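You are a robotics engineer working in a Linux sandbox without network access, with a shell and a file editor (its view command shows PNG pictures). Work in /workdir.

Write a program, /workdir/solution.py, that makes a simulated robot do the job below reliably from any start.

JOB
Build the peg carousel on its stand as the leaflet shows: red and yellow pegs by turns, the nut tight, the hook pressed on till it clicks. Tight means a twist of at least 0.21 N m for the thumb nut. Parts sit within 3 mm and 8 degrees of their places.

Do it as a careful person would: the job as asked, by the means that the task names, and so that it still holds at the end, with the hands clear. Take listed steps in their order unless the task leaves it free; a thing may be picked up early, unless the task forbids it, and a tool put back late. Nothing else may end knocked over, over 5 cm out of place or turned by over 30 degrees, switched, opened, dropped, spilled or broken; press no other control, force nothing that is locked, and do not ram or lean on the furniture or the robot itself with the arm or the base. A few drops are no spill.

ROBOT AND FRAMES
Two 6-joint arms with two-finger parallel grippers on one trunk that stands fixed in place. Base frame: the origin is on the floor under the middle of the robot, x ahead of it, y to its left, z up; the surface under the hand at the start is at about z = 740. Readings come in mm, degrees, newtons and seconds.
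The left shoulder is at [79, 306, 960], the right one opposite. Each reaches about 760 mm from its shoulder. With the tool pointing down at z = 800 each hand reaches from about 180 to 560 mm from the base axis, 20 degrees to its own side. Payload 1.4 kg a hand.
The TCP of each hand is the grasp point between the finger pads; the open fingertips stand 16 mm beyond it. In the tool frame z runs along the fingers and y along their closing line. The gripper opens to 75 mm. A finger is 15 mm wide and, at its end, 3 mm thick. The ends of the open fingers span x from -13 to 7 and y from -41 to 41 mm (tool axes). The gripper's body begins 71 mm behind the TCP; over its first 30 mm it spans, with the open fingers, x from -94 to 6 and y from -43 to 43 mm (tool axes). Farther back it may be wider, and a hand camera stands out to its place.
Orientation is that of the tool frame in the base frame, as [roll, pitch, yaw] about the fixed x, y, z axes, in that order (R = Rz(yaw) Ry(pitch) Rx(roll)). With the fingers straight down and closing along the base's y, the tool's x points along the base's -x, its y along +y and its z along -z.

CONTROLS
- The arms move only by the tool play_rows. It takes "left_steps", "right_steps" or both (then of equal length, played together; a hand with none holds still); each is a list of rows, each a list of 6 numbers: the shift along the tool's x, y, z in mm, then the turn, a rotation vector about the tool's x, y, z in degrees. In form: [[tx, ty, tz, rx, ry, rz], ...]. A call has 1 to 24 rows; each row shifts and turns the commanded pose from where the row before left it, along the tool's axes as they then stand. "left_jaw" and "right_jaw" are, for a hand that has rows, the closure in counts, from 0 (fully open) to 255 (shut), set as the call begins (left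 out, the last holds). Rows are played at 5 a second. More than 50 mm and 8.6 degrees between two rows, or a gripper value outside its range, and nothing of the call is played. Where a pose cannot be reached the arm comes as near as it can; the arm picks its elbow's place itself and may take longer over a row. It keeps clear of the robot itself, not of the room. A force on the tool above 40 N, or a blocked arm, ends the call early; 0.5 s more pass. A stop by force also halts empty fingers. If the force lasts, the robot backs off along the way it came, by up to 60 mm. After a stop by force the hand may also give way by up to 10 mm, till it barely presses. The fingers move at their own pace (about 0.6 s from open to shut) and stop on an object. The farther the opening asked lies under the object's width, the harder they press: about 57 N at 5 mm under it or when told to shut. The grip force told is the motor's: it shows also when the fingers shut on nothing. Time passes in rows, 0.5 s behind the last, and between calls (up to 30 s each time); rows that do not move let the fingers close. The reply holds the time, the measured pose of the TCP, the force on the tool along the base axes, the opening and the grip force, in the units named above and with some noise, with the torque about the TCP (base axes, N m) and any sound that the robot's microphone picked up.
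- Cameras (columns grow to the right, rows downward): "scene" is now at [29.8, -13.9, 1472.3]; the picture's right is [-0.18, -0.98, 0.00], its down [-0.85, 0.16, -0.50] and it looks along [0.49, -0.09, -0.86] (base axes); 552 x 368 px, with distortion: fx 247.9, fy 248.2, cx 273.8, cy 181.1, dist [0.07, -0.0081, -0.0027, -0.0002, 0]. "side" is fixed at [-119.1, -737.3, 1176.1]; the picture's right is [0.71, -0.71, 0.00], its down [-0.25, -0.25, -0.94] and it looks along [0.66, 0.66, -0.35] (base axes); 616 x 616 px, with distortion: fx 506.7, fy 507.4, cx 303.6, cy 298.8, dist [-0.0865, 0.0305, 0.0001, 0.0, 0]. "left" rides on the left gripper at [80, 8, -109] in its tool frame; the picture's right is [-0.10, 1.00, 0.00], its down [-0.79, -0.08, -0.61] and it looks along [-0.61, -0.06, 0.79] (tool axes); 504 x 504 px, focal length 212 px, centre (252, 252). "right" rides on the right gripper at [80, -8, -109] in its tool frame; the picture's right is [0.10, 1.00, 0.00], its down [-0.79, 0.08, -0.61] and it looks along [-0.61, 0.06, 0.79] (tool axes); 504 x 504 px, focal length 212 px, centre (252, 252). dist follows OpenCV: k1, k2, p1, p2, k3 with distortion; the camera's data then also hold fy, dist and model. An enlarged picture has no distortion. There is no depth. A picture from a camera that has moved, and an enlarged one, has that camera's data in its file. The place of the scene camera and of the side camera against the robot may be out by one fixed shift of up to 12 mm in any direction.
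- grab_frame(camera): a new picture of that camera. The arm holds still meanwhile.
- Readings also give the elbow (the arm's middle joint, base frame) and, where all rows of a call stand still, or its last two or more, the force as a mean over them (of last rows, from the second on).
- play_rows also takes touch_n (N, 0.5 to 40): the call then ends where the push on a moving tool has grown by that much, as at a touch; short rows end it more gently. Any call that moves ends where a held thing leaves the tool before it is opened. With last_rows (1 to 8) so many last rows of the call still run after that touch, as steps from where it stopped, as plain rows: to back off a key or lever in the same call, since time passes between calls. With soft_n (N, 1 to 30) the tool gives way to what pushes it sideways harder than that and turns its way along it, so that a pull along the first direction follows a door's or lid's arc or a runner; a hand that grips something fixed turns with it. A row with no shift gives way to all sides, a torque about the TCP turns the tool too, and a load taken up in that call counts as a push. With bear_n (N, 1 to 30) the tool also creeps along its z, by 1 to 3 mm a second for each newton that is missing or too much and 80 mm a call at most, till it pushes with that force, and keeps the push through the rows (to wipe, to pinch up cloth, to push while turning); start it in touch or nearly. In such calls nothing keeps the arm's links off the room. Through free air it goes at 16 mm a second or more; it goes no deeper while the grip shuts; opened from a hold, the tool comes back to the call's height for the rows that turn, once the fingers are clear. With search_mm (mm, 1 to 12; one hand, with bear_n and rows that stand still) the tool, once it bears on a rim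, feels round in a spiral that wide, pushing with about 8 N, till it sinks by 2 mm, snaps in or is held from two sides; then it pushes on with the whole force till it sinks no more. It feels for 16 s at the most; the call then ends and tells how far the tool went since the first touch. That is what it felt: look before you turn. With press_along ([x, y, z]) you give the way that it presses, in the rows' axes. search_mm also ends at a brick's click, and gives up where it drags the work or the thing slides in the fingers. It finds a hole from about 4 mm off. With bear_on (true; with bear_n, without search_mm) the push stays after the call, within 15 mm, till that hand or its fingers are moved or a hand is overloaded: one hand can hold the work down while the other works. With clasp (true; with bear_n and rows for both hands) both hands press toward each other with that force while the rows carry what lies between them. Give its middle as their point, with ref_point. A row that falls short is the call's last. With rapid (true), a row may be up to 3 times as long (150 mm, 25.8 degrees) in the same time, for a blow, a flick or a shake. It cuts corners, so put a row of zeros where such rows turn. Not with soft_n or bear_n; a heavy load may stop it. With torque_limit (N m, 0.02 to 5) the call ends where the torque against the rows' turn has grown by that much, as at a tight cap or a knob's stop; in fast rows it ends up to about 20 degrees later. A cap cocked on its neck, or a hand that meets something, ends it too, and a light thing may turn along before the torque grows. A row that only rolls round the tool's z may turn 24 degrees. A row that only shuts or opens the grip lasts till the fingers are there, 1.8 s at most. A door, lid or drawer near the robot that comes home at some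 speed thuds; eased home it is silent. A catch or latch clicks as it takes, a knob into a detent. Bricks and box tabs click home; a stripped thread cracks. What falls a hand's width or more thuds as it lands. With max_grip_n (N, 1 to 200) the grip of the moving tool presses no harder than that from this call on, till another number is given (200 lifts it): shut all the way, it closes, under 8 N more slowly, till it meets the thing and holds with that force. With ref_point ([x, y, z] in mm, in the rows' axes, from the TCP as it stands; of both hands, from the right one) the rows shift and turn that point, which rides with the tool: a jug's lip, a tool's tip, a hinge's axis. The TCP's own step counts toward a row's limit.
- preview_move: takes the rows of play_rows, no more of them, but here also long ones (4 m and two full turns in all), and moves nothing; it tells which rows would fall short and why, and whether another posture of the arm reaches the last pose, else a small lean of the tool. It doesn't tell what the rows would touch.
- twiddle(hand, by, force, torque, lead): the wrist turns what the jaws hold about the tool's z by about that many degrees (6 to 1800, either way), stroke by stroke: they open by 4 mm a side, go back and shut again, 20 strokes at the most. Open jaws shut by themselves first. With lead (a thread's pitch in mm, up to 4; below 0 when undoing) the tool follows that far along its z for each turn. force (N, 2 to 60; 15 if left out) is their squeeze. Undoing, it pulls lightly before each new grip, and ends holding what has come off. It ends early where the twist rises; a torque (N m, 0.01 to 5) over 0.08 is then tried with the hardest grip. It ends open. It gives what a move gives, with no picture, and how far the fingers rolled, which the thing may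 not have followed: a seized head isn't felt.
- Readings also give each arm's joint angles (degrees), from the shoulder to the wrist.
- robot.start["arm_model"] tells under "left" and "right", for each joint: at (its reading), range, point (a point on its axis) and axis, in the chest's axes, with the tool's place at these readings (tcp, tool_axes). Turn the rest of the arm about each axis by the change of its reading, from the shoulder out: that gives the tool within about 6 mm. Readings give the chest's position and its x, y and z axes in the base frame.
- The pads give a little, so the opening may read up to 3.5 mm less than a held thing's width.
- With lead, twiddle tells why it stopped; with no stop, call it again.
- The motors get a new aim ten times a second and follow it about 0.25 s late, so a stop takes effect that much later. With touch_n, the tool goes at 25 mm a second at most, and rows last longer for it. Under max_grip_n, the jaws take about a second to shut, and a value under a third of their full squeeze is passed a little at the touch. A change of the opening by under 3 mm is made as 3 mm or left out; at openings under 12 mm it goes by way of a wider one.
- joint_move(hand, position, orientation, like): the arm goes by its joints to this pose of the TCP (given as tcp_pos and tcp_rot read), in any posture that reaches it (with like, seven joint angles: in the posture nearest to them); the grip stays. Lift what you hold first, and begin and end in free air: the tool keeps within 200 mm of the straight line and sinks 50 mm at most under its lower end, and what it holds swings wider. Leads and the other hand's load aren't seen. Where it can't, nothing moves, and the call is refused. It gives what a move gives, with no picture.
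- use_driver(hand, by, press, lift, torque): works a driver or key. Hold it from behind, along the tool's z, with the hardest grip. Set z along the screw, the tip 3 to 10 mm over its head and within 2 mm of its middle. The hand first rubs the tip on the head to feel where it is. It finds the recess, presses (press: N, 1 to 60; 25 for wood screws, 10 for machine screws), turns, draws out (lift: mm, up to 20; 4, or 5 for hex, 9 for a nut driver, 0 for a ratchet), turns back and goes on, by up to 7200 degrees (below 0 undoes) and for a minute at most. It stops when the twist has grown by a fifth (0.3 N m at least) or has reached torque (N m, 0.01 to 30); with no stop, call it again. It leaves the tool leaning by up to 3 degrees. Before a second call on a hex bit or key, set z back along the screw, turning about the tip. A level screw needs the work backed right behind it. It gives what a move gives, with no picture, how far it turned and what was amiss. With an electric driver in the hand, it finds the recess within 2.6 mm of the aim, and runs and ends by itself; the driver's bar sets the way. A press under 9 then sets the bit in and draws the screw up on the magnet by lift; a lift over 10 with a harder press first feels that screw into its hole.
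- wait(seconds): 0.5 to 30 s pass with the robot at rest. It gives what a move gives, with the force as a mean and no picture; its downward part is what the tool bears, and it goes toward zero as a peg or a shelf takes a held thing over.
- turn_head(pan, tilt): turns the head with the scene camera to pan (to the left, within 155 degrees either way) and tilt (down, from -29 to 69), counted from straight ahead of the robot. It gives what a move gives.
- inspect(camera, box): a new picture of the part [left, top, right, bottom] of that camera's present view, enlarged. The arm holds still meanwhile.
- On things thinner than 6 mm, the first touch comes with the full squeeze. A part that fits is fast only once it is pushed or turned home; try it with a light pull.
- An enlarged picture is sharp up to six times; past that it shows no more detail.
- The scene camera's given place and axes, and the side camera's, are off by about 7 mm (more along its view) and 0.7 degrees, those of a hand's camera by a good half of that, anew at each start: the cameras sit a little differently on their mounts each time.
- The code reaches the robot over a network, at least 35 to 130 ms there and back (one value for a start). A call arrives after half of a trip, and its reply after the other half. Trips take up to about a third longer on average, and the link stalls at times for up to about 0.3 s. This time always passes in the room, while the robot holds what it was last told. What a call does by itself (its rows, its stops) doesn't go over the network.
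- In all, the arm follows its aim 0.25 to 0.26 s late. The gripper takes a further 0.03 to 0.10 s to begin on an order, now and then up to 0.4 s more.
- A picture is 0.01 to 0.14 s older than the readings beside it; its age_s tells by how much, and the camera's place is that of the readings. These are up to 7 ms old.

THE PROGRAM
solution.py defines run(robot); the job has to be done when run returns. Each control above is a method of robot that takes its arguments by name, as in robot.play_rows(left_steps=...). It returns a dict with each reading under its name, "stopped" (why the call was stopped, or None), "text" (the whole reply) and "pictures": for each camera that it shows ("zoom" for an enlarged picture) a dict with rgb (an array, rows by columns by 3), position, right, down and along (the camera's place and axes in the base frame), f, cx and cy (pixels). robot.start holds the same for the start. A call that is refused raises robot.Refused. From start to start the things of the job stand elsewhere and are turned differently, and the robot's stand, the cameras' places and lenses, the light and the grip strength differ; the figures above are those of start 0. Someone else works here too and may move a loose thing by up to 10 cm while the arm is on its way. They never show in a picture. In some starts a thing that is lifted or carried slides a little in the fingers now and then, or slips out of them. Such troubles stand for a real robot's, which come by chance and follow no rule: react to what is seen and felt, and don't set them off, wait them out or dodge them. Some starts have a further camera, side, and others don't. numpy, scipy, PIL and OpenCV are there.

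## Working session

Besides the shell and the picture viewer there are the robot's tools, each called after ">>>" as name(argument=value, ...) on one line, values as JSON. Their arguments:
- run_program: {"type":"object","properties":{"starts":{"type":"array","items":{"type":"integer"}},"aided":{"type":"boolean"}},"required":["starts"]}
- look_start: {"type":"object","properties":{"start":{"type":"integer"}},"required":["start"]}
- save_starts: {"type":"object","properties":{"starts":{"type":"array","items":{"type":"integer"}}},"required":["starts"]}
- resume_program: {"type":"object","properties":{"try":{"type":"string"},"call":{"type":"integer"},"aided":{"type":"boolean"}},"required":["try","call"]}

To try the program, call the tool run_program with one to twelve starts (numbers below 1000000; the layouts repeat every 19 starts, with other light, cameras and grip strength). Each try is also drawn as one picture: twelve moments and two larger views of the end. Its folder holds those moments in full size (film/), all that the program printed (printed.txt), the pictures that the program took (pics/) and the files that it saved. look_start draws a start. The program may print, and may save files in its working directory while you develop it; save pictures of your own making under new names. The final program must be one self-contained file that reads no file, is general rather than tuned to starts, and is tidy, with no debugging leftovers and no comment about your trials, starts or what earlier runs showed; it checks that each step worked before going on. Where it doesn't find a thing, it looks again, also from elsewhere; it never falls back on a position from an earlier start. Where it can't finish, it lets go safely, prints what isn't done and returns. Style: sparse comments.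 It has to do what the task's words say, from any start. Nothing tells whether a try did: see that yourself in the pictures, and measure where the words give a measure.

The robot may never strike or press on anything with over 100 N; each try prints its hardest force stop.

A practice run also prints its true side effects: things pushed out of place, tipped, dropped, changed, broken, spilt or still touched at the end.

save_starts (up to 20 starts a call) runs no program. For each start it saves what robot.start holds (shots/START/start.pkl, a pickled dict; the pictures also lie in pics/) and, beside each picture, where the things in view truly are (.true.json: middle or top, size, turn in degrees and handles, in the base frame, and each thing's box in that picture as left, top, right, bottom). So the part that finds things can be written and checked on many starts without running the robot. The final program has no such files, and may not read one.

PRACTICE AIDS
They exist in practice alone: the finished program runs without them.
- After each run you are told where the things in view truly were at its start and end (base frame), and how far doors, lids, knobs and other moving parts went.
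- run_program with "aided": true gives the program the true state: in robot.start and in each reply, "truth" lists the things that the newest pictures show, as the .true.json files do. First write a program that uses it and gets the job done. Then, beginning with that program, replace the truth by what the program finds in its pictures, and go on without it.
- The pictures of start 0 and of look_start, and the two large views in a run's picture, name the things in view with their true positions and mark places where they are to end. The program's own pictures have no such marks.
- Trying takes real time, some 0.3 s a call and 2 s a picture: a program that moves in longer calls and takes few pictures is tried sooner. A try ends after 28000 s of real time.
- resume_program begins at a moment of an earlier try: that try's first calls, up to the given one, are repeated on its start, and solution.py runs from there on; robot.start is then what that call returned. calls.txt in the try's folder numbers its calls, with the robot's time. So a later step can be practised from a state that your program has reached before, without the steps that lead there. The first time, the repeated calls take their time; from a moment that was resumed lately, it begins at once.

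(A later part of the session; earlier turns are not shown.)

```bash
cd /workdir; cat src/h_route.py
```

```text
# ---------------------------------------------------------------- plans

HOP, PASS, DETOUR, HAND_GAP, RACK_DROP = 1.3, 1.4, 6.0, 5.0, 8.0
OPENINGS = (20.0, 9.0)
COMPASS = rot(EZ, np.arange(0, 360, 22.5)) @ EX
EXITS = np.r_[[EZ], unit(COMPASS + 1.7 * EZ), unit(COMPASS + 0.7 * EZ), unit(COMPASS + 0.15 * EZ)]
STABLE = {'arm': [0], 'red': [1, 2], 'yellow': [1, 2], 'cover': [0], 'nut': [0], 'hook': [1, 2]}
SLOTS = np.array([pose(rot(EZ, yaw), [x, y, RACK_TOP]) for x in RACK_X for y in range(-330, -205, 15) for yaw in (90.0, 270.0)])


def hanging(T):
    return (T[..., 2, 3] > RACK_TOP - 3) & (T[..., 2, 3] < RACK_TOP + RACK_DROP + 1) & (T[..., 2, 2] > 0.9)


def steady(kind, T):
    """Whether a part stays as it is when it is let go on the mat."""
    return (T[..., 2, :3] @ np.array([rest[2, :3] for rest, _ in RESTS[kind]]).T).max(-1) > 0.99


class Leg:
    """What a hand does next with a part: fit it, stop with it on the mat, pass it on, or just take it and see."""

    def __init__(self, cost=NEVER, h=0, g=0, action='take', target=None, detail=None):
        self.cost, self.hand, self.g, self.action, self.target, self.detail = cost, HANDS[h], g, action, target, detail

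    def __lt__(self, other):
        return self.cost < other.cost


class Planner:
    """Judges tool poses by the arms' reach, by the room round them and by what has failed there."""

    def __init__(self, arms, world):
        self.arms, self.world, self.rng, self.failed = arms, world, np.random.default_rng(0), {hand: [] for hand in HANDS}

    def reach(self, hand, T, rise=0.0):
        """The cost of a hand's posture at tool poses, also when backed off and lifted."""
        cost = sum((1.2 * (unlike(T, X) < 1) for X in self.failed[hand]), np.zeros(len(T)))
        for X, weight in ((T, 1.0), (backed(T, LOOK_BACK), 0.2), (shifted(T, rise * EZ), 0.5)):
            k = np.flatnonzero(np.isfinite(cost))
            q, margin = self.arms[hand].joints(X[k])
            strain = 1.2 * np.exp(-np.maximum(margin, 0) / 8) + 0.5 * np.exp((26 - np.maximum(q[:, 2], 26)) / 20)
            cost[k] += np.where(margin > 2, weight * strain, NEVER)
            if X is T:
                cost += 0.1 * (q[:, 5] / 90) ** 2 + 0.6 * (1 + T[:, 2, 2])
                fine = np.isfinite(cost)
                cost[fine] += np.where(self.world.wrist_room(hand, q[fine]) > 10, 0, NEVER)
        return cost

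    def access(self, T, width, cloud):
        """The cost of the tight spots on the way to tool poses, and the opening to come with."""
        cost, opening = np.full(len(T), NEVER), width + OPENINGS[0]
        shut = np.minimum(gripper_room(T, width, cloud), 8.0)
        for extra, price in zip(OPENINGS, (0, 0.35)):
            room = np.minimum(floor_room(T, width + extra) * 2 + 1, shut)
            for back in (0, 8, 20, 36, LOOK_BACK):
                todo = np.flatnonzero((room > 1.2) & (cost > price + 0.1))
                if len(todo):
                    room[todo] = np.minimum(room[todo], gripper_room(backed(T[todo], back), width[todo] + extra, cloud))
            new = np.where((room > 1.2) & (cost > price + 0.1), price + 1.5 * ((8 - room) / 7) ** 2, NEVER)
            cost, opening = np.minimum(cost, new), np.where(new < cost, width + extra, opening)
        fine = np.flatnonzero(np.isfinite(cost))
        if len(fine):
            cost[fine] += 0.7 * (least(SIGHT_FIELD, T[fine], cloud[::2], SIGHT.points) < 0)
        return cost, opening

    def exits(self, part, cloud):
        """The shifts that take a lying part clear without catching on anything, the steepest first."""
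        steps, found = np.arange(0, 76, 5.0), []
        for way in EXITS:
            room = part_room(part.kind, shifted(np.array([part.T] * len(steps)), steps[:, None] * way), cloud)
            clear = (room > 8) & (steps >= 30)
            end = clear.argmax() if clear.any() else len(steps) - 1
            if room[:end + 1].min() > min(room[0], 1.0) - 1.7 and room[end] > 3:
                found.append(way * steps[end])
                if way[2] == 1 or len(found) == 4:
                    break
        return found

    def lifts(self, part, T, width, cloud):
        """For each tool pose, the shift that takes the part clear, or zeros."""
        lifts = np.zeros((len(T), 3))
        for way in self.exits(part, cloud):
            k = np.flatnonzero(~lifts.any(1))
            for share in (0.3, 0.6, 1.0):
                k = k[gripper_room(shifted(T[k], share * way), width[k], cloud) > 0.5]
            lifts[k] = way
        return lifts

    def takes(self, part, cloud):
        """For each hand and grasp, the cost of taking a part up."""
        grasps = GRASPS[part.kind]
        cost = Stops(self, grasps, part.T[None], 30, cloud).checked(0) + grasps.cost
        g = np.flatnonzero(np.isfinite(cost).any(0))
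        T = part.T @ grasps.T[g]
        lifts = self.lifts(part, T, grasps.width[g], cloud)
        for h, hand in enumerate(HANDS):
            cost[h, g[~lifts.any(1) | (self.arms[hand].joints(shifted(T, lifts))[1] < 1)]] = NEVER
        return cost

    def spots(self, part, rests, cloud, count=100):
        """Free places on the mat or in the rack where a part may be put down, and a cost for each."""
        rng, n = self.rng, 1500
        T = pose(rot(EZ, rng.uniform(0, 360, n)), np.c_[rng.uniform(-170, 110, n), rng.uniform(-370, 370, n), np.zeros(n)])
        T = T @ np.array(rests)[np.arange(n) % len(rests)]
        T = np.concatenate([part.spots[~hanging(part.spots)], T])
        P = apply(T, block(*zip(part.shape.low, part.shape.high)))
        T = T[(floor_height(P - 8 * EX) == 0).all(1) & (floor_height(P) == 0).all(1) & (np.linalg.norm(P[..., :2], axis=2).min(1) > 105)]
        T = T[part_room(part.kind, T, cloud) > 12][:count]
        others = [p for p in self.world.loose() if p is not part]
        if part.kind in PEGS:
            slots = SLOTS[part_room(part.kind, SLOTS, cloud_of([(HUB, STILL)] + [p.body for p in others])) > 10]
            T = np.r_[slots, shifted(slots[:len(slots) * (part.T is None)], RACK_DROP * EZ), T]
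        apart = np.linalg.norm(apply(T, part.shape.centre)[:, None] - np.array([p.centre for p in others] + [ORIGIN]), axis=2)
        crowd = np.exp(-(apart / 70) ** 2).sum(1)
        return T, np.where(hanging(T), 0.3 * crowd + (T[:, 2, 3] - RACK_TOP) / 10, 1.5 * crowd + 2.0 * ~steady(part.kind, T))

    def meeting(self, left, right, cloud):
        """The cost and the pose of a part in the air at which both hands have it by these grasps."""
        wrists = unit(apply(left, -TOOL_OFFSET) - apply(right, -TOOL_OFFSET))
        ways = [unit([x, 1, z]) for x in (-0.5, 0, 0.5) for z in (-0.45, 0, 0.45)]
        R = np.concatenate([rot(way, np.arange(0.0, 360, 15)) @ swing(wrists, way) for way in ways])
        middle = apply(inv(self.world.kit), ORIGIN)[1]
        spots = np.array([[x, middle + y, z] for x in (-135, -70) for y in (-70, 0, 70) for z in (120, 170, 235)])
        X = pose(R, spots[:, None] - R @ (left[:3, 3] + right[:3, 3]) / 2).reshape(-1, 4, 4)
        cost = 0.3 * self.reach('left', X @ left) + 0.3 * self.reach('right', X @ right) + np.repeat(spots[:, 2] - 120, len(R)) / 250
        best = np.argsort(cost)[:150]
        best = best[np.isfinite(cost[best])]
        best = best[arms_apart('left', *(self.arms[hand].joints(X[best] @ T)[0] for hand, T in zip(HANDS, (left, right)))) > 8]
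        for T in (left, backed(left, LOOK_BACK), right, backed(right, LOOK_BACK)):
            best = best[np.minimum(gripper_room(X[best] @ T, 50, cloud), floor_room(X[best] @ T, 50)) > 16]
        return (cost[best[0]], X[best[0]]) if len(best) else (NEVER, None)


class Stops:
    """The cost of each hand and grasp at some poses of a part. Obstacles are looked at only when asked for."""

    def __init__(self, planner, grasps, poses, rise, cloud, wanted=True):
        self.planner, self.grasps, self.poses, self.cloud = planner, grasps, poses, cloud
        self.cost = np.full((len(poses), 2, len(grasps)), NEVER, np.float32)
        self.known = np.zeros((len(poses), len(grasps)), bool)
        n, g = np.nonzero((poses[:, 2, :3] @ grasps.T[:, :3, 2].T < -0.15) & wanted)
        T = poses[n] @ grasps.T[g]
        for h, hand in enumerate(HANDS):
            self.cost[n, h, g] = planner.reach(hand, T, np.broadcast_to(rise, (len(poses), 1))[n])
        n, g = np.nonzero(np.isfinite(self.cost).any(1))
        low = floor_room(poses[n] @ grasps.T[g], grasps.width[g] + OPENINGS[1]) < 0.1
        self.cost[n[low], :, g[low]] = NEVER

    def check(self, n, g):
        n, g = np.unique(np.c_[n, g][~self.known[n, g]], axis=0).T
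        if len(n):
            self.cost[n, :, g] += self.planner.access(self.poses[n] @ self.grasps.T[g], self.grasps.width[g], self.cloud)[0][:, None]
            self.known[n, g] = True

    def checked(self, n):
        g = np.flatnonzero(np.isfinite(self.cost[n]).any(0))
        self.check(np.full(len(g), n), g)
        return self.cost[n]

    def best(self, start):
        """The least total cost, with its pose, hand and grasp."""
        for _ in range(30):
            total = (self.cost + start).ravel()
            order = np.flatnonzero(np.isfinite(total))
            if not len(order):
                break
            order = order[np.argsort(total[order])]
            n, h, g = np.unravel_index(order, self.cost.shape)
            done = self.known[n, g]
            k = done.argmax()
            if done[k] and total[order[k]] < total[order[0]] + 0.15:
                return total[order[k]], n[k], h[k], g[k]
            self.check(n[~done][:80], g[~done][:80])
        total = np.where(self.known[:, None], self.cost + start, NEVER)
        return (total.min(), *np.unravel_index(total.argmin(), total.shape))


class Route:
    """The ways of taking a part, lying or held, to one of some goal poses."""

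    def __init__(self, planner, part, goals, holder=None):
        self.planner, self.part, self.goals, self.grasps = planner, part, goals, GRASPS[part.kind]
        self.cloud = planner.world.cloud(part)
        if holder:
            self.grasps = self.grasps.with_grip(backed(holder.grip, 1.0), holder.width + 1.5, min(holder.grade, INTERIM))
            start = np.full((2, len(self.grasps)), NEVER)
            start[HANDS.index(holder.hand), -1] = 0
        else:
            start = planner.takes(part, self.cloud)
        rough = np.where(self.grasps.grade == ROUGH, start, NEVER)
        self.unsure = Leg(rough.min() + HOP + 2.2 + 1.5 * part.moves, *np.unravel_index(rough.argmin(), rough.shape))
        self.start = np.where(self.grasps.grade == ROUGH, NEVER, start)
        self.end, self.backs, self.hop = None, {}, HOP + 0.25 * max(part.moves - bool(holder), 0)

    def first_leg(self, aside=False):
        """The first leg of the cheapest way. A part that goes aside is only put down where it can be had later."""
        if not np.isfinite(self.start).any():
            return self.unsure
        part = self.part
        if aside:
            self.cloud = np.r_[self.cloud, CAROUSELS[part.kind]]
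        drops = np.tile(DROPS[part.kind], len(self.goals))[:, None]
        goals = shifted(np.repeat(self.goals, len(DROPS[part.kind]), 0), drops * EZ)
        self.end = Stops(self.planner, self.grasps, goals, HOVER[part.kind] - drops, self.planner.world.cloud(part), self.grasps.grade == SURE)
        self.end.cost += drops[..., None] / 25
        if aside:
            return min(self.by_stop(NEVER, 0.0), self.unsure)
        cost, n, h, g = self.end.best(self.start)
        best = Leg(cost, h, g, 'fit', n // len(DROPS[part.kind]), drops[n, 0])
        if best.cost > self.start.min() + self.hop + 0.6:
            best = min(best, self.by_stop(best.cost, 0.8))
        if best.cost > self.start.min() + PASS + 0.9 and part.kind not in ('nut', 'cover'):
            best = min(best, self.by_passing(best.cost))
        return min(best, self.unsure)

    def by_stop(self, limit, rack_cost):
        grasps, start, part = self.grasps, self.start, self.part
        rests = [RESTS[part.kind][n][0] for n in STABLE[part.kind]]
        if part.kind == 'arm':
            rests.append(max((T for T, _ in RESTS['arm']), key=lambda T: T[2, :3] @ part.lay[2, :3]))
        if part.T is None and not steady(part.kind, part.lay):
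            rests.append(resting(part.kind, part.lay[:3, :3]))
        spots, crowding = self.planner.spots(part, rests, self.cloud)
        crowding += rack_cost * hanging(spots)
        detour = DETOUR * (1 + hanging(spots) * (rack_cost > 0))
        onward = self.end.cost.min(0) + grasps.cost
        sparse = (np.arange(len(grasps)) % 3 == 0) & (grasps.cost < 1.2) & (grasps.grade != ROUGH)
        wanted = np.isfinite(start).any(0) & (start.min(0) < start.min() + 2) | np.isfinite(onward).any(0) & sparse
        middle = Stops(self.planner, grasps, spots, np.where(hanging(spots), HOVER['red'], 30)[:, None], self.cloud, wanted)
        bound = (middle.cost + start).min((1, 2)) + self.hop + crowding
        bound += np.minimum((middle.cost + onward).min((1, 2)), detour + middle.cost.min((1, 2)))
        best, order = Leg(limit), np.argsort(bound)
        level = hanging(spots[order]) * (1 + (spots[order, 2, 3] > RACK_TOP + 3))
        for s in np.r_[order[level == 1][:4], order[level == 2][:4], order[level == 0][:10]]:
            if bound[s] < best.cost - 0.1:
                there = middle.checked(s)
                h, g = np.unravel_index((start + there).argmin(), there.shape)
                cost = start[h, g] + there[h, g] + self.hop + crowding[s] + min(self.end.best(there + grasps.cost)[0], detour[s] + there.min())
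                best = min(best, Leg(cost, h, g, 'stop', spots[s]))
        if best.action != 'stop':
            return Leg()
        part.spots = np.r_[[best.target], part.spots[:3]]
        return best

    def beside(self, g, wanted):
        """The cost of each wanted grasp while the other hand has the part by grasp g."""
        grasps, T = self.grasps, self.grasps.T[g]
        cost = np.full(len(grasps), NEVER)
        k = np.flatnonzero(wanted & (grasps.cost < 1.2) & (grasps.grade != ROUGH) & (grasps.T[:, :3, 2] @ T[:3, 2] < 0.45))
        k = k[::len(k) // 400 + 1]
        cloud = np.r_[gripper_cloud(T, grasps.width[g] + 6), gripper_cloud(backed(T, 25), grasps.width[g] + 12)[::3]]
        room = np.full(len(k), HAND_GAP + 10)
        for back in (0, 20, 45):
            todo = room > HAND_GAP
            room[todo] = np.minimum(room[todo], gripper_room(backed(grasps.T[k[todo]], back), grasps.width[k[todo]] + 14, cloud))
        cost[k] = np.where(room > HAND_GAP, grasps.cost[k] + ((HAND_GAP + 10 - room) / 10) ** 2, NEVER)
        return cost

    def handed_back(self, h):
        """For each grasp of the other hand, the cost of passing the part to hand h and fitting it."""
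        if h not in self.backs:
            grasps, mine = self.grasps, np.arange(2)[:, None] == h
            ends = grasps.varied(np.where(mine, self.end.cost.min(0) + grasps.cost, NEVER), 4)
            self.backs[h] = PASS + np.min([self.beside(g, True) + self.end.best(
                np.where(mine & (unlike(grasps.T, grasps.T[g]) < 0.5), grasps.cost, NEVER))[0] for _, g in ends], 0)
        return self.backs[h]

    def laid_down(self):
        """For each grasp, about the cost of laying the part down, taking it anew and fitting it."""
        grasps, flat = self.grasps, False
        for n in STABLE[self.part.kind]:
            T = RESTS[self.part.kind][n][0] @ grasps.T
            flat |= (T[:, 2, 2] < -0.8) & (floor_room(T, grasps.width + OPENINGS[1]) > 1)
        return np.where(flat, self.end.best(np.where(flat, grasps.cost, NEVER))[0] + self.hop + 1.5 + DETOUR * self.part.passed, NEVER)

    def by_passing(self, limit):
        """Hand the part over. The other hand then fits it, lays it down or hands it back."""
        grasps, best = self.grasps, Leg(limit)
        onward, laid = self.end.cost.min(0), self.laid_down()
        for h, g in grasps.varied(self.start, 7):
            base, there = self.start[h, g] + PASS, np.full(onward.shape, NEVER)
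            for then, least_cost in (('fit', onward[1 - h].min()), ('lay', laid.min()), ('pass', PASS + onward[h].min())):
                if base + least_cost > best.cost - 0.4:
                    continue
                rest = np.where(np.isfinite(onward[1 - h]), 0, NEVER) if then == 'fit' else laid if then == 'lay' else self.handed_back(h)
                there[1 - h] = self.beside(g, np.isfinite(rest)) + rest
                for _ in range(4):
                    cost, taker = self.end.best(there)[::3] if then == 'fit' else (there.min(), there[1 - h].argmin())
                    if base + cost >= best.cost:
                        break
                    effort, X = self.planner.meeting(*grasps.T[[g, taker] if h == 0 else [taker, g]], self.cloud)
                    best = min(best, Leg(base + cost + effort, h, g, 'pass', X, taker))
                    if effort < 0.8:
                        break
                    there[:, unlike(grasps.T, grasps.T[taker]) < 1] = NEVER
        return best if best.action == 'pass' else Leg()


# ---------------------------------------------------------------- sliding a part that can't be grasped

RUN_UP = 6.0
TIPS = both_fingers(rectangle((-5, 7), (0, 2.8), TIP), 0)
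LEANS = np.array([rot(EZ, way) @ rot(EY, -tilt) @ DOWN @ rot(EZ, roll) for tilt in (0, 14, 28, 42, 52, 59)
                  for way in range(0, 360 if tilt else 1, 15) for roll in range(0, 360, 30 if tilt else 15)])


def strokes(part):
    """Yields a point for the fingertips, a way, and the part's pose after each 5 mm of that way.

    The cover is drawn along by its top, any other part is pushed from behind."""
    P = apply(part.T, SKINS[part.shape])
    middle, inertia = P.mean(0), P[:, :2].var(0).sum()
    for way in COMPASS:
        if part.kind == 'cover':
            for touch in apply(part.T, np.r_[circle(10.5, 15.3, 4), circle(32, 3.2, 6)]):
                yield touch, way, shifted(np.array([part.T] * 27), np.arange(27)[:, None] * 5 * way)
            continue
        for aside in np.array([0, -1, 1, -2, 2, -3, 3, -4.5, 4.5, -6, 6]) * np.sqrt(inertia) / 4:
            across = (P - middle) @ np.cross(EZ, way) - aside
            near = P[np.abs(across) < 4]
            if len(near) and across.min() < -3 and across.max() > 3:
                touch, poses = middle + aside * np.cross(EZ, way) + ((near - middle) @ way).min() * way, [part.T]
                touch[2] = max(near[:, 2].min() + 1, floor_height(touch - RUN_UP * way) + 2.5, floor_height(touch) + 2.5)
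                while len(poses) < 23 and gap(poses[-1], part.T)[1] < 80:
                    at, centre = apply(poses[-1] @ inv(part.T), np.array([touch, middle]))
                    lever = (at - centre) * [1, 1, 0]
                    turn = np.degrees(np.cross(lever, 5 * way)[2] / (inertia + lever @ lever))
                    poses.append(shifted(turned(poses[-1], rot(EZ, turn), at), 5 * way))
                yield touch, way, np.array(poses)


def stroke_room(T, run_up, shift, cloud):
    """The room that shut fingers have as they come, make a stroke and leave, for each pose at the first touch."""
    room = np.full(len(T), 8.0)
    for X in ([backed(shifted(T, end), back) for back in (0, 15, 35, LOOK_BACK) for end in (run_up, shift)]
              + [shifted(T, share * shift) for share in np.arange(0, 1, 7 / np.linalg.norm(shift))]):
        k = np.flatnonzero(room > 2)
        if len(k):
            room[k] = np.minimum(room[k], np.minimum(gripper_room(X[k], 0, cloud), 4 * floor_room(X[k], 0)))
    return room


def finger_stroke(planner, part, touch, way, length, cloud):
    """The cheapest way for shut fingers to make a stroke: the cost, the hand and its pose at the first touch."""
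    pushing = part.kind != 'cover'
    tips = TIPS @ np.swapaxes(LEANS, 1, 2)
    share = np.exp(tips @ (way * pushing - EZ) / 1.5)[..., None]
    T = pose(LEANS, touch - np.c_[((share * tips).sum(1) / share.sum(1))[:, :2], tips[..., 2].min(1)])
    run_up, own, early = -RUN_UP * way if pushing else 3 * EZ, cloud_of([part.body]), np.zeros(len(T))
    # Fingers that reach over a part meet it with their flanks, before their tips would.
    for _ in range(4 * pushing):
        early += 3 * (gripper_room(shifted(T, run_up - early[:, None] * way), 0, own) < 2.5)
    T = shifted(T, -early[:, None] * way)
    start, end = shifted(T, run_up), shifted(T, way * length)
    cost = np.array([planner.reach(hand, start, 20) + 0.5 * planner.reach(hand, end, 20) for hand in HANDS]) + early / 10
    k = np.flatnonzero(np.isfinite(cost).any(0))
    for back in (0, 15):
        k = k[gripper_room(backed(start[k], back), 0, own) > 1.0]
    room = stroke_room(T[k], run_up, way * length, cloud)
    if not (room > 2).any():
        return NEVER, None, None
    cost = np.where(room > 2, cost[:, k] + (8 - room) / 6, NEVER)
    h, n = np.unravel_index(cost.argmin(), cost.shape)
    return cost[h, n], HANDS[h], T[k[n]]


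def plan_slide(planner, part):
    """How to slide a part to where it can be grasped: a hand, its pose at the first touch and a shift; or None."""
    cloud, own = planner.world.cloud(part), SKINS[part.shape][::3]
    snug = min(part_room(part.kind, part.T[None], cloud)[0], 2)
    options, ends, costs = [], [], []
    for touch, way, poses in strokes(part):
        P = apply(poses, own)
        height = (P[..., 2] - floor_height(P)).min(1)
        inside = (P[..., :2] > [MAT_X[0] - 5, WORK_Y[0] + 20]).all((1, 2)) & (P[..., :2] < [WORK_X[1], WORK_Y[1] - 20]).all((1, 2))
        rub = snug - part_room(part.kind, poses, cloud)
        for n in {min(n, len(poses) - 1) for n in (4, 7, 11, 18, 26)}:
            if inside[n] and height[:n + 1].min() > min(height[0], 0) - 2:
                options.append((touch, way, 5.0 * n))
                ends.append(poses[n])
                costs.append(n / 30 + gap(poses[n], part.T)[1] / 60 + 3.0 * (rub[:n + 1].max() > 1.5))
    if not ends:
        return None
    grasps = GRASPS[part.kind]
    grasps = grasps[planner.rng.permutation(len(grasps))[:800]]
    stops = Stops(planner, grasps, np.array(ends), 30, np.r_[cloud, CAROUSELS[part.kind]])
    worth = grasps.cost + 2.0 * (grasps.grade == ROUGH)
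    shoulders = apply(inv(planner.world.kit), np.array(list(ARM_BASE.values())))
    awkward = np.abs(np.linalg.norm(apply(np.array([part.T] + ends), part.shape.centre)[:, None, :2] - shoulders[:, :2], axis=2).min(1) - 450)
    hopeless = DETOUR + awkward[1:] / 50 - np.array([length for *_, length in options]) / 100
    hopeless[awkward[1:] > max(awkward[0], 90)] = NEVER
    bound = costs + np.minimum((stops.cost + worth).min((1, 2)), hopeless)
    best = (NEVER, None)
    for s in np.argsort(bound):
        if bound[s] >= best[0] - 0.5:
            break
        cost = costs[s] + min((stops.checked(s) + worth).min(), hopeless[s])
        if cost < best[0] - 0.5:
            touch, way, length = options[s]
            effort, hand, T = finger_stroke(planner, part, touch, way, length, cloud)
            best = min(best, (cost + effort, (hand, T, way * length)), key=lambda b: b[0])
    note('slide', part.kind, '%.1f' % best[0], best[1] and (best[1][0], best[1][1][:3, 2], apply(inv(part.T) @ best[1][1], TIP * EZ), best[1][2]))  #DBG
    return best[1]
```

```bash
cd /workdir; cat src/i_see.py
```

```text
# ---------------------------------------------------------------- looking and moving

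PARK = {hand: np.array([side * 95, -10, 105, 80, 0, 0.0]) for hand, side in zip(HANDS, (1, -1))}
LIFTS = [np.zeros(6)] + [a * np.array(v) for a in (5, 10, 16, 24, 34) for v in ((0, -1, 0, 0.6, 0, 0), (0, -1.9, 1.5, 0.4, 0, 0))]
RISKY = 9.0
# A hand that watches looks past its fingertips.
GAZE = rot(EX, 15) @ EZ
POSTS = np.array([rot(EZ, yaw) @ rot(EY, -tilt) @ DOWN @ rot(EZ, roll) for yaw in range(0, 360, 15)
                  for tilt in range(15, 76, 15) for roll in range(-90, 91, 45)])
SEARCH_SPOTS = np.array([[x, y, 0.0] for x in (-110, 130) for y in (-380, -130, 130, 380)])


def ease(s):
    s = np.clip(s, 0, 1)
    return s * s * (3 - 2 * s)


def round_about(points, margin):
    return (np.reshape(points, (-1, 1, 3)) + block(*[(-margin, margin)] * 3)).reshape(-1, 3)


class Worker:
    """Surveys the table, looks with the hands and moves them about."""

    def __init__(self, robot):
        self.rig = Rig(robot)
        self.arms = self.rig.arms
        self.world = self.planner = self.scene = self.head = None
        self.last_seen, self.duds = [], {kind: [] for kind in SHAPES}
        self.frame = np.array(robot.start['pictures']['scene']['rgb'].shape[1::-1])
        self.rng = np.random.default_rng(1)

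    def other(self, arm):
        return self.arms[OTHER[arm.hand]]

    def begin(self):
        for hand, arm in self.arms.items():
            arm.follow(np.linspace(arm.q, PARK[hand], 17)[1:])
        for pan, tilt in ((0, 57), (20, 52), (-20, 52), (0, 45), (0, 65)):
            self.rig.call('turn_head', pan=pan, tilt=tilt)
            wide = self.rig.picture('scene', [0, 0, *self.frame])
            with contextlib.suppress(Trouble):
                self.rig.kit = find_kit(wide)
                break
        else:
            raise Trouble('the stand is not seen')
        self.scene = View(wide, inv(self.rig.kit) @ camera_pose(wide))
        white_balance(self.scene)
        self.survey()
        for arm in self.arms.values():
            self.calibrate(arm)

    def scene_view(self):
        """An enlarged picture of the whole work area from the head."""
        wide = self.rig.picture('scene', [0, 0, *self.frame])
        uv = View(wide, self.scene.T).pixel(block(WORK_X, WORK_Y, (TABLE_Z, 80)))
        low, high, tile = np.maximum(uv.min(0), 0), np.minimum(uv.max(0), self.frame), np.array([120, 80])
        counts = np.ceil((high - low - tile) / (tile - 15)).astype(int) + 1
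        corners = [np.linspace(a, b, n).astype(int) for a, b, n in zip(low, high - tile, counts)]
        tiles = [self.rig.picture('scene', [x, y, x + tile[0], y + tile[1]]) for x in corners[0] for y in corners[1]]
        others = self.world.bodies()[2:] if self.world else []
        view = View(mosaic(wide, tiles), self.scene.T, self.scene.gains, things=others)
        white_balance(view)
        for anew in (False, True):
            if anew:
                view.T = inv(find_kit(wide)) @ camera_pose(wide)
            support = fit_camera(view, [(STAND, STILL)], others, inv(view.T)[:3, 3], [(view.T, spread(8, 1))], [10, 6, 3, 2, 2])[1]
            note('scene', '%.2f' % support)  #DBG
            if support > 0.5:
                break
        self.scene = view
        return view

    def follow_kit(self):
        """Take note if the head sees that the kit's board has been shifted."""
        corners, head = rectangle(MAT_X, MAT_Y, 0), inv(self.rig.kit) @ self.head
        rays = apply(inv(self.scene.T), corners) @ head[:3, :3].T
        seen = head[:3, 3] - rays * head[2, 3] / rays[:, 2:]
        note('board', (seen - corners)[:, :2].ravel())  #DBG
        if np.linalg.norm(seen - corners, axis=1).max() > 3:
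            a, b = corners - corners.mean(0), seen - seen.mean(0)
            R = rot(EZ, np.degrees(np.arctan2(np.cross(a, b)[:, 2].sum(), (a * b).sum())))
            self.rig.kit = self.rig.kit @ pose(R, seen.mean(0) - R @ corners.mean(0))
            self.world.move_kit(self.rig.kit)
            for arm in self.arms.values():
                arm.cal.P[6:8, 6:8] += np.diag([25.0, 25.0])

    def survey(self):
        """Park the hands, check what is built and find all loose parts."""
        for arm in self.arms.values():
            self.park(arm)
        view = self.scene_view()
        if self.world is None:
            self.world, self.head = World(self.rig.kit, find_clutter(view)), self.rig.kit @ view.T
            self.planner = Planner(self.arms, self.world)
        self.follow_kit()
        world = self.world
        others = [b for b in world.built() if b[0] is not HUB]
        T, _, support = fit_body([view], HUB, world.hub, [(STILL, spread([1.5, 1.5, 0.05], [0.05, 0.05, 4]))], [8, 4, 2], others)
        note('hub', to_vec(T), support)  #DBG
        if support[0] > 0.4:
            world.move_hub(T)
        doubtful = [p for p in world.parts if p.place and not p.fast and not self.shows(view, p)]
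        before, world.parts = [p for p in world.parts if not p.place], [p for p in world.parts if p.place]
        self.find_loose(view, before)
        if doubtful:
            for part in doubtful:
                self.check(part)
            before += [p for p in doubtful if not p.place]
            world.parts = [p for p in world.parts if p.place]
            self.find_loose(view, before)
        note('survey', [(p.kind, p.centre.round().tolist(), len(p.rivals)) for p in world.parts if not p.place], view=view, bodies=world.bodies())  #DBG

    def find_loose(self, view, before):
        world, hidden = self.world, out_of_bounds(view, self.world.clutter)
        for kind, count in COUNTS.items():
            old, count = [p for p in before if p.kind == kind], count - sum(p.kind == kind for p in world.parts)
            found = find_parts(view, kind, count, world.bodies(), hidden, [p.lay for p in old], self.duds[kind])
            for part in found:
                part.moves = max((p.moves for p in old if np.linalg.norm(apply(p.lay, p.shape.centre) - part.centre) < 25), default=0)
            # What the head doesn't see may be hidden, and is taken to be there till a hand has looked.
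            unseen = [p for p in old if p.T is not None and all(np.linalg.norm(p.centre - new.centre) > 25 for new in found)
                      and not any(same_pose(kind, p.T, T) for T in self.duds[kind])]
            world.parts += (found + unseen)[:count]
        self.last_seen = before + self.last_seen

    def search(self, kinds):
        """Look with the hands for parts that the head doesn't see, first where one was last. Returns whether one was found."""
        world = self.world
        spots = [apply(p.lay, p.shape.centre) for p in self.last_seen if p.kind in kinds]
        vacant = [spot for n, spot in enumerate(spots) if all(np.linalg.norm(spot - other) > 40 for other in spots[:n])]
        for spot in vacant[:3] + list(self.rng.permutation(SEARCH_SPOTS)):
            arm = self.arms[HANDS[int(apply(self.rig.kit, spot)[1] < 0)]]
            posts = (self.outlook(arm, spot, 220, tilt, roll) for tilt in (-15, 0, 15, 30) for roll in self.rng.permutation([-50, 0, 50]))
            q = next((q for q in posts if q is not None), None)
            if q is None:
                continue
            self.park(self.other(arm))
            arm.jaw(75)
            self.travel(arm, q)
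            self.look(arm)
            view = self.hand_view(arm, [92, 92, 412, 412])
            hidden = out_of_bounds(view, world.clutter)
            found = [part for kind in kinds for part in
                     find_parts(view, kind, COUNTS[kind] - sum(p.kind == kind for p in world.parts), world.bodies(), hidden,
                                [p.lay for p in self.last_seen if p.kind == kind][:6], self.duds[kind])
                     if balanced(*part.body, world.bodies())]
            note('search', spot.round(), [(p.kind, p.centre.round().tolist()) for p in found], view=view, bodies=[p.body for p in found])  #DBG
            if found:
                world.parts += found
                return True
        for kind in kinds:
            self.duds[kind].clear()
        return False

    def shows(self, view, part):
        """Whether the head sees a part in its place."""
        T, _, support = fit_body([view], part.shape, part.T, [(part.T, spread(1.5, 3))], [5, 2.5], self.world.bodies(part))
        off = np.linalg.norm(view.pixel(apply(T, part.shape.corners)) - view.pixel(apply(part.T, part.shape.corners)), axis=1).max()
        note('shows', part.place, '%.1f px' % off, support)  #DBG
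        return support[0] > 0.45 and off < 5

    def check(self, part):
        """Look at a built part with both hands."""
        eyes, across = [], ORIGIN
        for arm in self.arms.values():
            if self.watch(arm, apply(part.T, SKINS[part.shape][::20]), self.world.bodies(part), across):
                eyes.append(arm)
                across = part.centre - (arm.tool() @ arm.mount)[:3, 3]
        self.sits(part, eyes)
        for arm in eyes:
            self.park(arm)

    def sits(self, part, eyes):
        """Whether a part sits in its place, as some hands see it. If not, it counts as loose again."""
        views = self.anchored(eyes, part.place, apply(part.T, part.shape.corners), [part.body], part)
        support, T, _ = self.locate(views, part.shape, part.T, doubt_of([1.5, 1.5, 2.5], 3), lambda _: self.world.bodies(part))
        off = offset_from(T, part.T, part.shape.centre)
        if part.kind not in ('arm', *PEGS):
            off[5] = 0
        note('sits', part.place, '%.2f' % support, off, views=views, bodies=[(part.shape, T)])  #DBG
        play = 1.4 if part.kind in (*PEGS, 'hook', 'nut') else 1.0
        if support > 0.5 and np.linalg.norm(off[:3]) < 2.0 * play and np.linalg.norm(off[3:]) < 5 * play:
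            return True
        part.place, part.fast = None, False
        if support > 0.5:
            part.T = part.lay = T
        return False

    def socket(self, place):
        """The part that takes a peg, or None."""
        return next((p for p in self.world.parts if place and place[0] in PEGS and p.place == ('arm', place[1])), None)

    def anchored(self, eyes, place, points, hiding, *without):
        """Enlarged views of some points and of what bears a place, with their cameras put right against that."""
        world, base = self.world, self.socket(place)
        if not place:
            return [self.zoom(arm, round_about(points, 10)) for arm in eyes]
        if base:
            shape, T, doubt = base.shape, base.T, doubt_of([0.7, 1.0, 0.4], [0.4, 0.4, 1.0], base.T)
        else:
            shape, T, doubt = HUB, world.hub, doubt_of([0.8, 0.8, 0.1], [0.1, 0.1, 2.0])
        views = [self.zoom(arm, round_about(np.r_[points, apply(T, shape.corners)], 6)) for arm in eyes]
        hiding = hiding + [b for b in world.bodies(base, *without) if b[0] is not HUB or base]
        support, X, fits = self.locate(views, shape, T, doubt, lambda _: hiding, 1.3)
        note('anchor', '%.2f' % support, offset_from(X, T, shape.centre), *[('%.2f %.1f' % f[1:], offset_from(f[0], X, shape.centre)[:3]) for f in fits])  #DBG
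        if support > 0.4:
            for view, (seen, met, shown) in zip(views, fits):
                if met > 0.42 and shown > 0.3:
                    view.T = X @ inv(seen) @ view.T
            if base:
                base.T = X
            else:
                world.move_hub(X)
        return views

    def locate(self, views, shape, T, doubt, hiding, error=0.25):
        """The pose near T that suits all views best. Returns its edge support, the pose and each view's own fit."""
        views, best = [view.shaded(shape.solids[0].colour) for view in views], (-NEVER, 0.0, T, [])
        for attempt in range(14 * bool(views)):
            jolt = self.rng.multivariate_normal(np.zeros(6), doubt) * (attempt >= len(views)) * (1 + attempt / 10)
            first = attempt % len(views)
            X, fits = fuse(views[first:] + views[:first], shape, T, doubt * (1 + 2 * jolt.any()),
                           nudged(T, jolt, apply(T, shape.centre)), hiding, error)
            fits, off = [fits[view] for view in views], offset_from(X, T, shape.centre)
            support, shown = np.array([fit[1:] for fit in fits]).T
            worth = shown @ (support - 0.4) - 0.004 * off @ np.linalg.solve(doubt, off)
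            if worth > best[0] + 0.02:
                best = (worth, shown @ support / max(shown.sum(), 0.5), X, fits)
                weakest = support[shown > 0.3].min(initial=1)
            if weakest > 0.75 - attempt / 60:
                break
        return best[1:]

    def refit(self, part, views, info):
        """Fit a part's pose anew, if the views show it well enough."""
        views, px = [view.shaded(COLOURS[part.kind]) for view in views], window(views[-1], part.centre, 1)[2]
        T, _, support = fit_body(views, part.shape, part.T, [(part.T, info)],
                                 np.clip(np.array([4, 2, 1]) * px, 2.5, 20), self.world.bodies(part))
        note('refit', part.kind, support, offset_from(T, part.T, part.shape.centre), view=views[-1], bodies=[(part.shape, T)])  #DBG
        if support[0] > 0.4:
            part.T = T
        return support[0] > 0.4

    # ---- hand cameras

    def hand_view(self, arm, box=None):
        other, held = self.other(arm), [(a.held.shape, a.load()) for a in self.arms.values() if a.held]
        return View(self.rig.picture(arm.hand, box), arm.tool() @ arm.mount, arm.gains, gripper_bodies(inv(arm.mount), arm.width),
                    gripper_bodies(other.tool(), other.width) + [(CAMERA, other.tool())], self.world.bodies() + held)

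    def zoom(self, arm, points):
        """An enlarged picture of some points."""
        f, middle, full = arm.lens
        C = apply(inv(arm.tool() @ arm.mount), points)
        uv = np.clip(f * C[:, :2] / np.maximum(C[:, 2:], 1) + middle, 0, full)
        size = int(np.clip(np.ptp(uv, axis=0).max() + 8, full / 5, full))
        corner = np.clip((uv.min(0) + uv.max(0) - size) / 2, 0, full - size).astype(int)
        return self.hand_view(arm, [*corner, *(corner + size)])

    def look(self, arm):
        """Find where a hand truly is from the stand in its picture. Returns whether enough of that was in view."""
        kit, world = self.rig.kit, self.world
        covariance = arm.cal.expect(arm.q, kit)
        view = self.hand_view(arm)
        arm.gains = white_balance(view)
        expected, sigma, tcp = view.T, np.sqrt(np.diag(covariance)), inv(arm.mount)[:3, 3]
        doubt = view.f * (np.linalg.norm(sigma[:3]) / 200 + np.radians(np.linalg.norm(sigma[3:])))
        reaches = [r for r in (22, 14, 9) if r < 2 * doubt] + [6, 4, 2.5]
        other, best = self.other(arm), (0.0, 0.0, None, None)
        blind = list(view.blind)  #DBG
        hiding = [p.body for p in world.loose()] + ([(other.held.shape, other.load())] if other.held else [])
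        view.blind += [(arm.held.shape, inv(arm.grip @ arm.mount))] if arm.held else []
        for attempt in range(16):
            if attempt in (1, 5):
                covariance = arm.cal.expect(arm.q, kit, 2.0 if attempt == 1 else 4.0)
                reaches = [16, 10, 6, 4, 2.5] if attempt == 1 else [28, 18, 12, 6, 4, 2.5]
            jolt = self.rng.multivariate_normal(np.zeros(6), covariance) * (attempt > 1) * (1 + 0.05 * attempt)
            view.T = nudged(expected, jolt, arm.tool()[:3, 3])
            info, support, count = fit_camera(view, world.built(), hiding, tcp, [(expected, np.linalg.inv(covariance))], reaches)
            off = offset_from(view.T, expected, tcp)
            worth = support - 0.003 * max(off @ np.linalg.solve(covariance, off) - 12, 0)
            if count > 40 and worth > best[0] - 0.02 * (attempt in (1, 5)):
                best = (worth, support, view.T, info)
            if best[0] > 0.68 or doubt < 12 and (count < 30 or attempt > 3 and (best[0] > 0.55 or count < 100)):
                break
        if best[0] > 0.5:
            arm.cal.learn(arm.q, kit, best[2] @ inv(arm.mount), best[3])
        view.T, view.blind = arm.tool() @ arm.mount, blind  #DBG
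        note('look', arm.hand, 'sup %.2f %.2f n %d tries %d doubt %.0f' % (best[0], best[1], count, attempt, doubt), offset_from(view.T, expected, tcp), view=view, bodies=world.bodies())  #DBG
        if best[0] < 0.4 and count > 150:
            raise Trouble(f'the {arm.hand} camera does not find the stand')
        return best[0] > 0.5

    def fit_mount(self, arm):
        """The edge support and the camera's place on the hand, as the fingers in its picture have it."""
        view = self.hand_view(arm, [162, 162, 342, 342])
        view.T, view.blind, view.others, view.things = arm.mount, [], [], []
        grey = view.image.mean(2)
        view.maps[DARK] = ramp(grey, *(np.percentile(grey, [60, 8]) @ [[0.7, 0.3], [0.3, 0.7]])).astype(np.float32)
        fingers, doubt, best = gripper_bodies(STILL, arm.width)[1:], np.array([2.5, 3, 5.5]), (0.0, arm.mount)
        for attempt in range(14):
            view.T = arm.mount @ pose(None, self.rng.normal(0, doubt) * (attempt > 0))
            support = fit_camera(view, fingers, [], ORIGIN, [(arm.mount, spread(doubt, 0.3, arm.mount))], [32, 24, 14, 8, 4, 3])[1]
            best = max(best, (support, view.T), key=lambda b: b[0])
            if best[0] > 0.86 - 0.02 * attempt and best[0] > 0.72:
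                break
        view.T = best[1]  #DBG
        note('mount', arm.hand, to_vec(inv(arm.mount) @ view.T), '%.2f' % best[0], attempt, view=view, bodies=fingers)  #DBG
        return best

    def outlook(self, arm, spot, distance, tilt, roll=0.0):
        """The joints at which a hand's camera looks at a spot, or None."""
        way = spot - apply(inv(self.rig.kit), ARM_BASE[arm.hand])
        R = rot(EZ, np.degrees(np.arctan2(way[1], way[0]))) @ rot(EY, -tilt) @ DOWN @ rot(EZ, roll)
        q, margin = arm.joints(pose(R, spot - R @ arm.mount[:3, 2] * distance))
        return q if margin > 3 and self.room(arm, q[None])[0] > 14 else None

    def calibrate(self, arm):
        side = 1 if arm.hand == 'left' else -1
        if arm.width < 74:
            arm.jaw(75)
        best = (0.0, arm.mount)
        for x, y, tilt in ((-70, 510, -5), (-120, 500, -15), (20, 520, 0), (-70, 560, 10), (190, 250, 5), (-100, 200, 0), (0, 300, 10)):
            q = self.outlook(arm, np.array([x, side * y, TABLE_Z]), 190, tilt)
            if q is not None and best[0] < 0.72:
                self.travel(arm, q)
                best = max(best, self.fit_mount(arm), key=lambda b: b[0])
        arm.mount = best[1]
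        located = 0
        for y, distance, tilt, roll in ((40, 230, 5, 0), (130, 190, 25, 60), (130, 190, 10, -60), (0, 170, 30, 0), (200, 200, 0, 0), (0, 260, 15, 0)):
            q = self.outlook(arm, np.array([-30, side * y, 40]), distance, tilt, roll)
            if q is not None and located < 3:
                with contextlib.suppress(Trouble):
                    self.travel(arm, q)
                    located += self.look(arm)
        if not located:
            raise Trouble(f'the {arm.hand} camera does not find the stand')
        self.park(arm)

    def watch(self, arm, points, hiding, across):
        """Bring a free hand to where it sees some points from the side, crosswise to a way. Returns whether it could."""
        rays = POSTS @ arm.mount[:3, :3] @ GAZE
        n = np.repeat(np.flatnonzero((rays[:, 2] < -0.22) & (rays[:, 2] > -0.75)), 3)
        rays, distance = rays[n], np.resize([280.0, 360, 450], len(n))
        eyes = points.mean(0) - rays * distance[:, None]
        q, margin = arm.joints(pose(POSTS[n], eyes - POSTS[n] @ arm.mount[:3, 3]))
        cost = (distance / 250 + 8 * (rays[:, 2] + 0.42) ** 2 + 2.5 * (unit(rays * [1, 1, 0]) @ unit(across * [1, 1, 0])) ** 2
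                + np.exp(-np.maximum(margin, 0) / 10) + np.abs(q - arm.q).max(1) / 200)
        links = link_points(arm.hand, q)[:, 2:]
        fine = (margin > 6) & ((links[..., 0] > 230) | (np.abs(links[..., 1]) > 280)).all(1)
        order = [n for n in np.argsort(cost) if fine[n]][:250]
        other, ranked = self.other(arm), []
        hiding = hiding + gripper_bodies(other.tool(), other.width) + [(CAMERA, other.tool())]
        for n in np.array(order)[self.room(arm, q[order]) > 19][:70] if order else ():
            if len(ranked) < 3 or cost[n] < min(ranked)[0]:
                hidden = [shape.hides(apply(inv(T), points), apply(inv(T), eyes[n]), 0) for shape, T in hiding]
                hidden += [solid.hides(points, eyes[n]) for solid in self.world.clutter]
                ranked.append((cost[n] + 5 * np.any(hidden, 0).mean(), n))
        for _, n in sorted(ranked)[:3]:
            note('watch', arm.hand, '%.1f %.1f' % (_, cost[n]), rays[n], distance[n], unit(across))  #DBG
            with contextlib.suppress(Trouble):
                self.travel(arm, q[n])
                self.look(arm)
                return True
        return False

    # ---- free motion

    def room(self, arm, path):
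        """The room that a hand and its load have at joint positions."""
        T, cloud, other = arm.tool(path), self.world.cloud(), self.other(arm)
        cloud = np.r_[cloud, gripper_cloud(other.tool(), other.width)]
        if other.held:
            cloud = np.r_[cloud, cloud_of([(other.held.shape, other.load())], 2.0)]
        room = [gripper_room(T, arm.width, cloud), floor_room(T, arm.width), self.world.wrist_room(arm.hand, path),
                arms_apart(arm.hand, path, other.q)]
        if arm.held:
            X = T @ inv(arm.grip)
            P = apply(X, arm.held.shape.corners)
            room += [part_room(arm.held.kind, X, cloud), (P[..., 2] - floor_height(P)).min(1)]
        return np.min(room, 0)

    def escapes(self, arm, q):
        """Straight ways from joint positions to where there is more room, the best first."""
        T, steps = arm.tool(q), np.arange(0, 99, 7.0)
        ways = np.r_[[EZ if arm.held else -T[:3, 2], -T[:3, 2]], EXITS, unit(COMPASS - 0.2 * EZ)]
        paths, margin = arm.joints(shifted(np.tile(T, (len(ways), len(steps), 1, 1)), ways[:, None] * steps[:, None]))
        room = self.room(arm, paths.reshape(-1, 6)).reshape(margin.shape)
        tightest = np.minimum.accumulate(np.where(margin > min(margin[0, 0], 0) - 0.5, room, -NEVER), 1)
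        worth = np.minimum(room, 30) - steps / 20 - np.maximum(min(room[0, 0], 12) - tightest, 0)
        worth[tightest < min(room[0, 0] - 1.5, 4)] = -NEVER
        worth[:, 0], found = -NEVER, []
        worth[0] += 6
        while len(found) < 2 and worth.max() > min(room[0, 0], 30):
            n, last = np.unravel_index(worth.argmax(), worth.shape)
            found.append(paths[n, :last + 1])
            worth[angle(ways, ways[n]) < 45] = -NEVER
        return found

    def wriggles(self, arm, q):
        """A way round corners from joint positions up into the open, if there is one."""
        shifts = np.moveaxis(np.mgrid[-13:14, -13:14, -2:13], 0, -1) * 7.0
        paths, margin = arm.joints(shifted(np.tile(arm.tool(q), (*shifts.shape[:3], 1, 1)), shifts))
        cell, room = (13, 13, 2), np.full(margin.shape, -NEVER)
        fine = margin >= min(margin[cell], 0)
        room[fine] = self.room(arm, paths[fine])
        price = np.where(room > min(room[cell] - 0.5, 2), 1 + np.maximum(9 - room, 0) ** 2 / 4, NEVER)
        left = np.where((room > 14) & (shifts[..., 2] == shifts[..., 2].max()), 0, NEVER)
        for _ in range(50):
            left = np.minimum(left, minimum_filter(left, 3, mode='nearest') + price)
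        path, steps = [q], np.mgrid[-1:2, -1:2, -1:2].reshape(3, -1).T
        while 0 < left[cell] < NEVER:
            near = np.clip(steps + cell, 0, np.array(left.shape) - 1)
            cell = tuple(near[left[tuple(near.T)].argmin()])
            path += [(path[-1] + paths[cell]) / 2, paths[cell]]
        return [np.array(path)] * (len(path) > 1)

    def way(self, arm, start, goal):
        """The joint path with the least lift that has room, and by how much it falls short of that."""
        s = np.linspace(0, 1, 160)[:, None]
        best = (NEVER, None)
        for lift in LIFTS:
            along = ease((s - 0.12) / 0.76) if lift.any() else s
            path = start + (goal - start) * along + lift * ease(np.minimum(s, 1 - s) / 0.3)
            path = np.clip(path, np.minimum(LOW, np.minimum(start, goal)), np.maximum(HIGH, np.maximum(start, goal)))
            T = fk(arm.hand, path)
            step = to_vec(inv(T[:-1]) @ T[1:])
            length = np.r_[0, np.cumsum(np.maximum(np.linalg.norm(step[:, :3], axis=1), 5.5 * np.linalg.norm(step[:, 3:], axis=1)))]

            def at(distances):
                return np.array([np.interp(distances, length, joint) for joint in path.T]).T

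            d = np.linspace(0, length[-1], int(length[-1] / 12) + 2)
            room = self.room(arm, at(d))
            wanted = np.minimum(14, np.minimum(room[0] + 0.2 * d, room[-1] + 0.2 * d[::-1]) - 1.5)
            short = (wanted - room).max() + RISKY * (room < np.minimum(wanted, 4) - 1.5).any()
            if short < best[0]:
                count = int(length[-1] / 30) + 3
                u = np.arange(1, count + 1) / count
                best = (short, at(length[-1] * (0.45 * u + 0.55 * ease(u))))
            if short <= 0:
                break
        return best

    def route(self, arm, goal, ends):
        """Like way, but with the ends that a method finds, and if need be through a posture high over the table."""
        outs, ins = (ends(arm, q) + [q[None]] for q in (arm.q, goal))

        def easiest(pairs):
            found = (NEVER, None)
            for out, into in pairs:
                if found[0] > 0:
                    short, path = self.way(arm, out[-1], into[-1])
                    found = min(found, (short, np.r_[out[1:], path, into[-2::-1]]), key=lambda f: f[0])
            return found

        best = easiest(itertools.product(outs, ins))
        for middle in ((0.0, 95.0, 60.0), (-20.0, 110.0, 60.0), (10.0, 60.0, 70.0), (0.0, 60.0, 30.0)):
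            via = np.r_[(arm.q[0] + goal[0]) / 2, middle, 0, (arm.q[5] + goal[5]) / 2][None]
            if best[0] > 0 and self.room(arm, via)[0] > 14:
                first, second = easiest((out, via) for out in outs), easiest((via, into) for into in ins)
                best = min(best, (max(first[0], second[0]), np.r_[first[1], second[1]]), key=lambda b: b[0])
        return best

    def travel(self, arm, goal):
        if np.abs(goal - arm.q).max() < 0.3:
            return
        if (goal < LOW - 3).any() or (goal > HIGH + 3).any():
            raise Trouble('a pose is out of reach')
        short, path = self.way(arm, arm.q, goal)
        for enough, ends in ((0, self.escapes), (RISKY, self.wriggles)):
            if short > enough:
                short, path = min((short, path), self.route(arm, goal, ends), key=lambda b: b[0])
        note('travel', arm.hand, len(path), '%.1f' % short, goal.round())  #DBG
        if short > RISKY:
            raise Trouble('no free way')
        path = np.r_[[arm.q], path, path[-1:]]
        try:
            arm.follow(path[1:])
            if np.abs(arm.q - np.clip(goal, LOW, HIGH)).max() > 4:
                raise Trouble(f'the {arm.hand} hand is held back')
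        except Trouble:
            reached = max(np.abs(path - arm.q).sum(1).argmin(), 1)
            arm.follow(path[max(reached - 2, 0):reached][::-1])
            raise

    def park(self, arm):
        """Take a hand away from the work; if the other one is in its way, that goes first."""
        if np.abs(arm.q - PARK[arm.hand]).max() > 4:
            try:
                self.travel(arm, PARK[arm.hand])
            except Trouble:
                for one in (self.other(arm), arm):
                    self.travel(one, PARK[one.hand])
```

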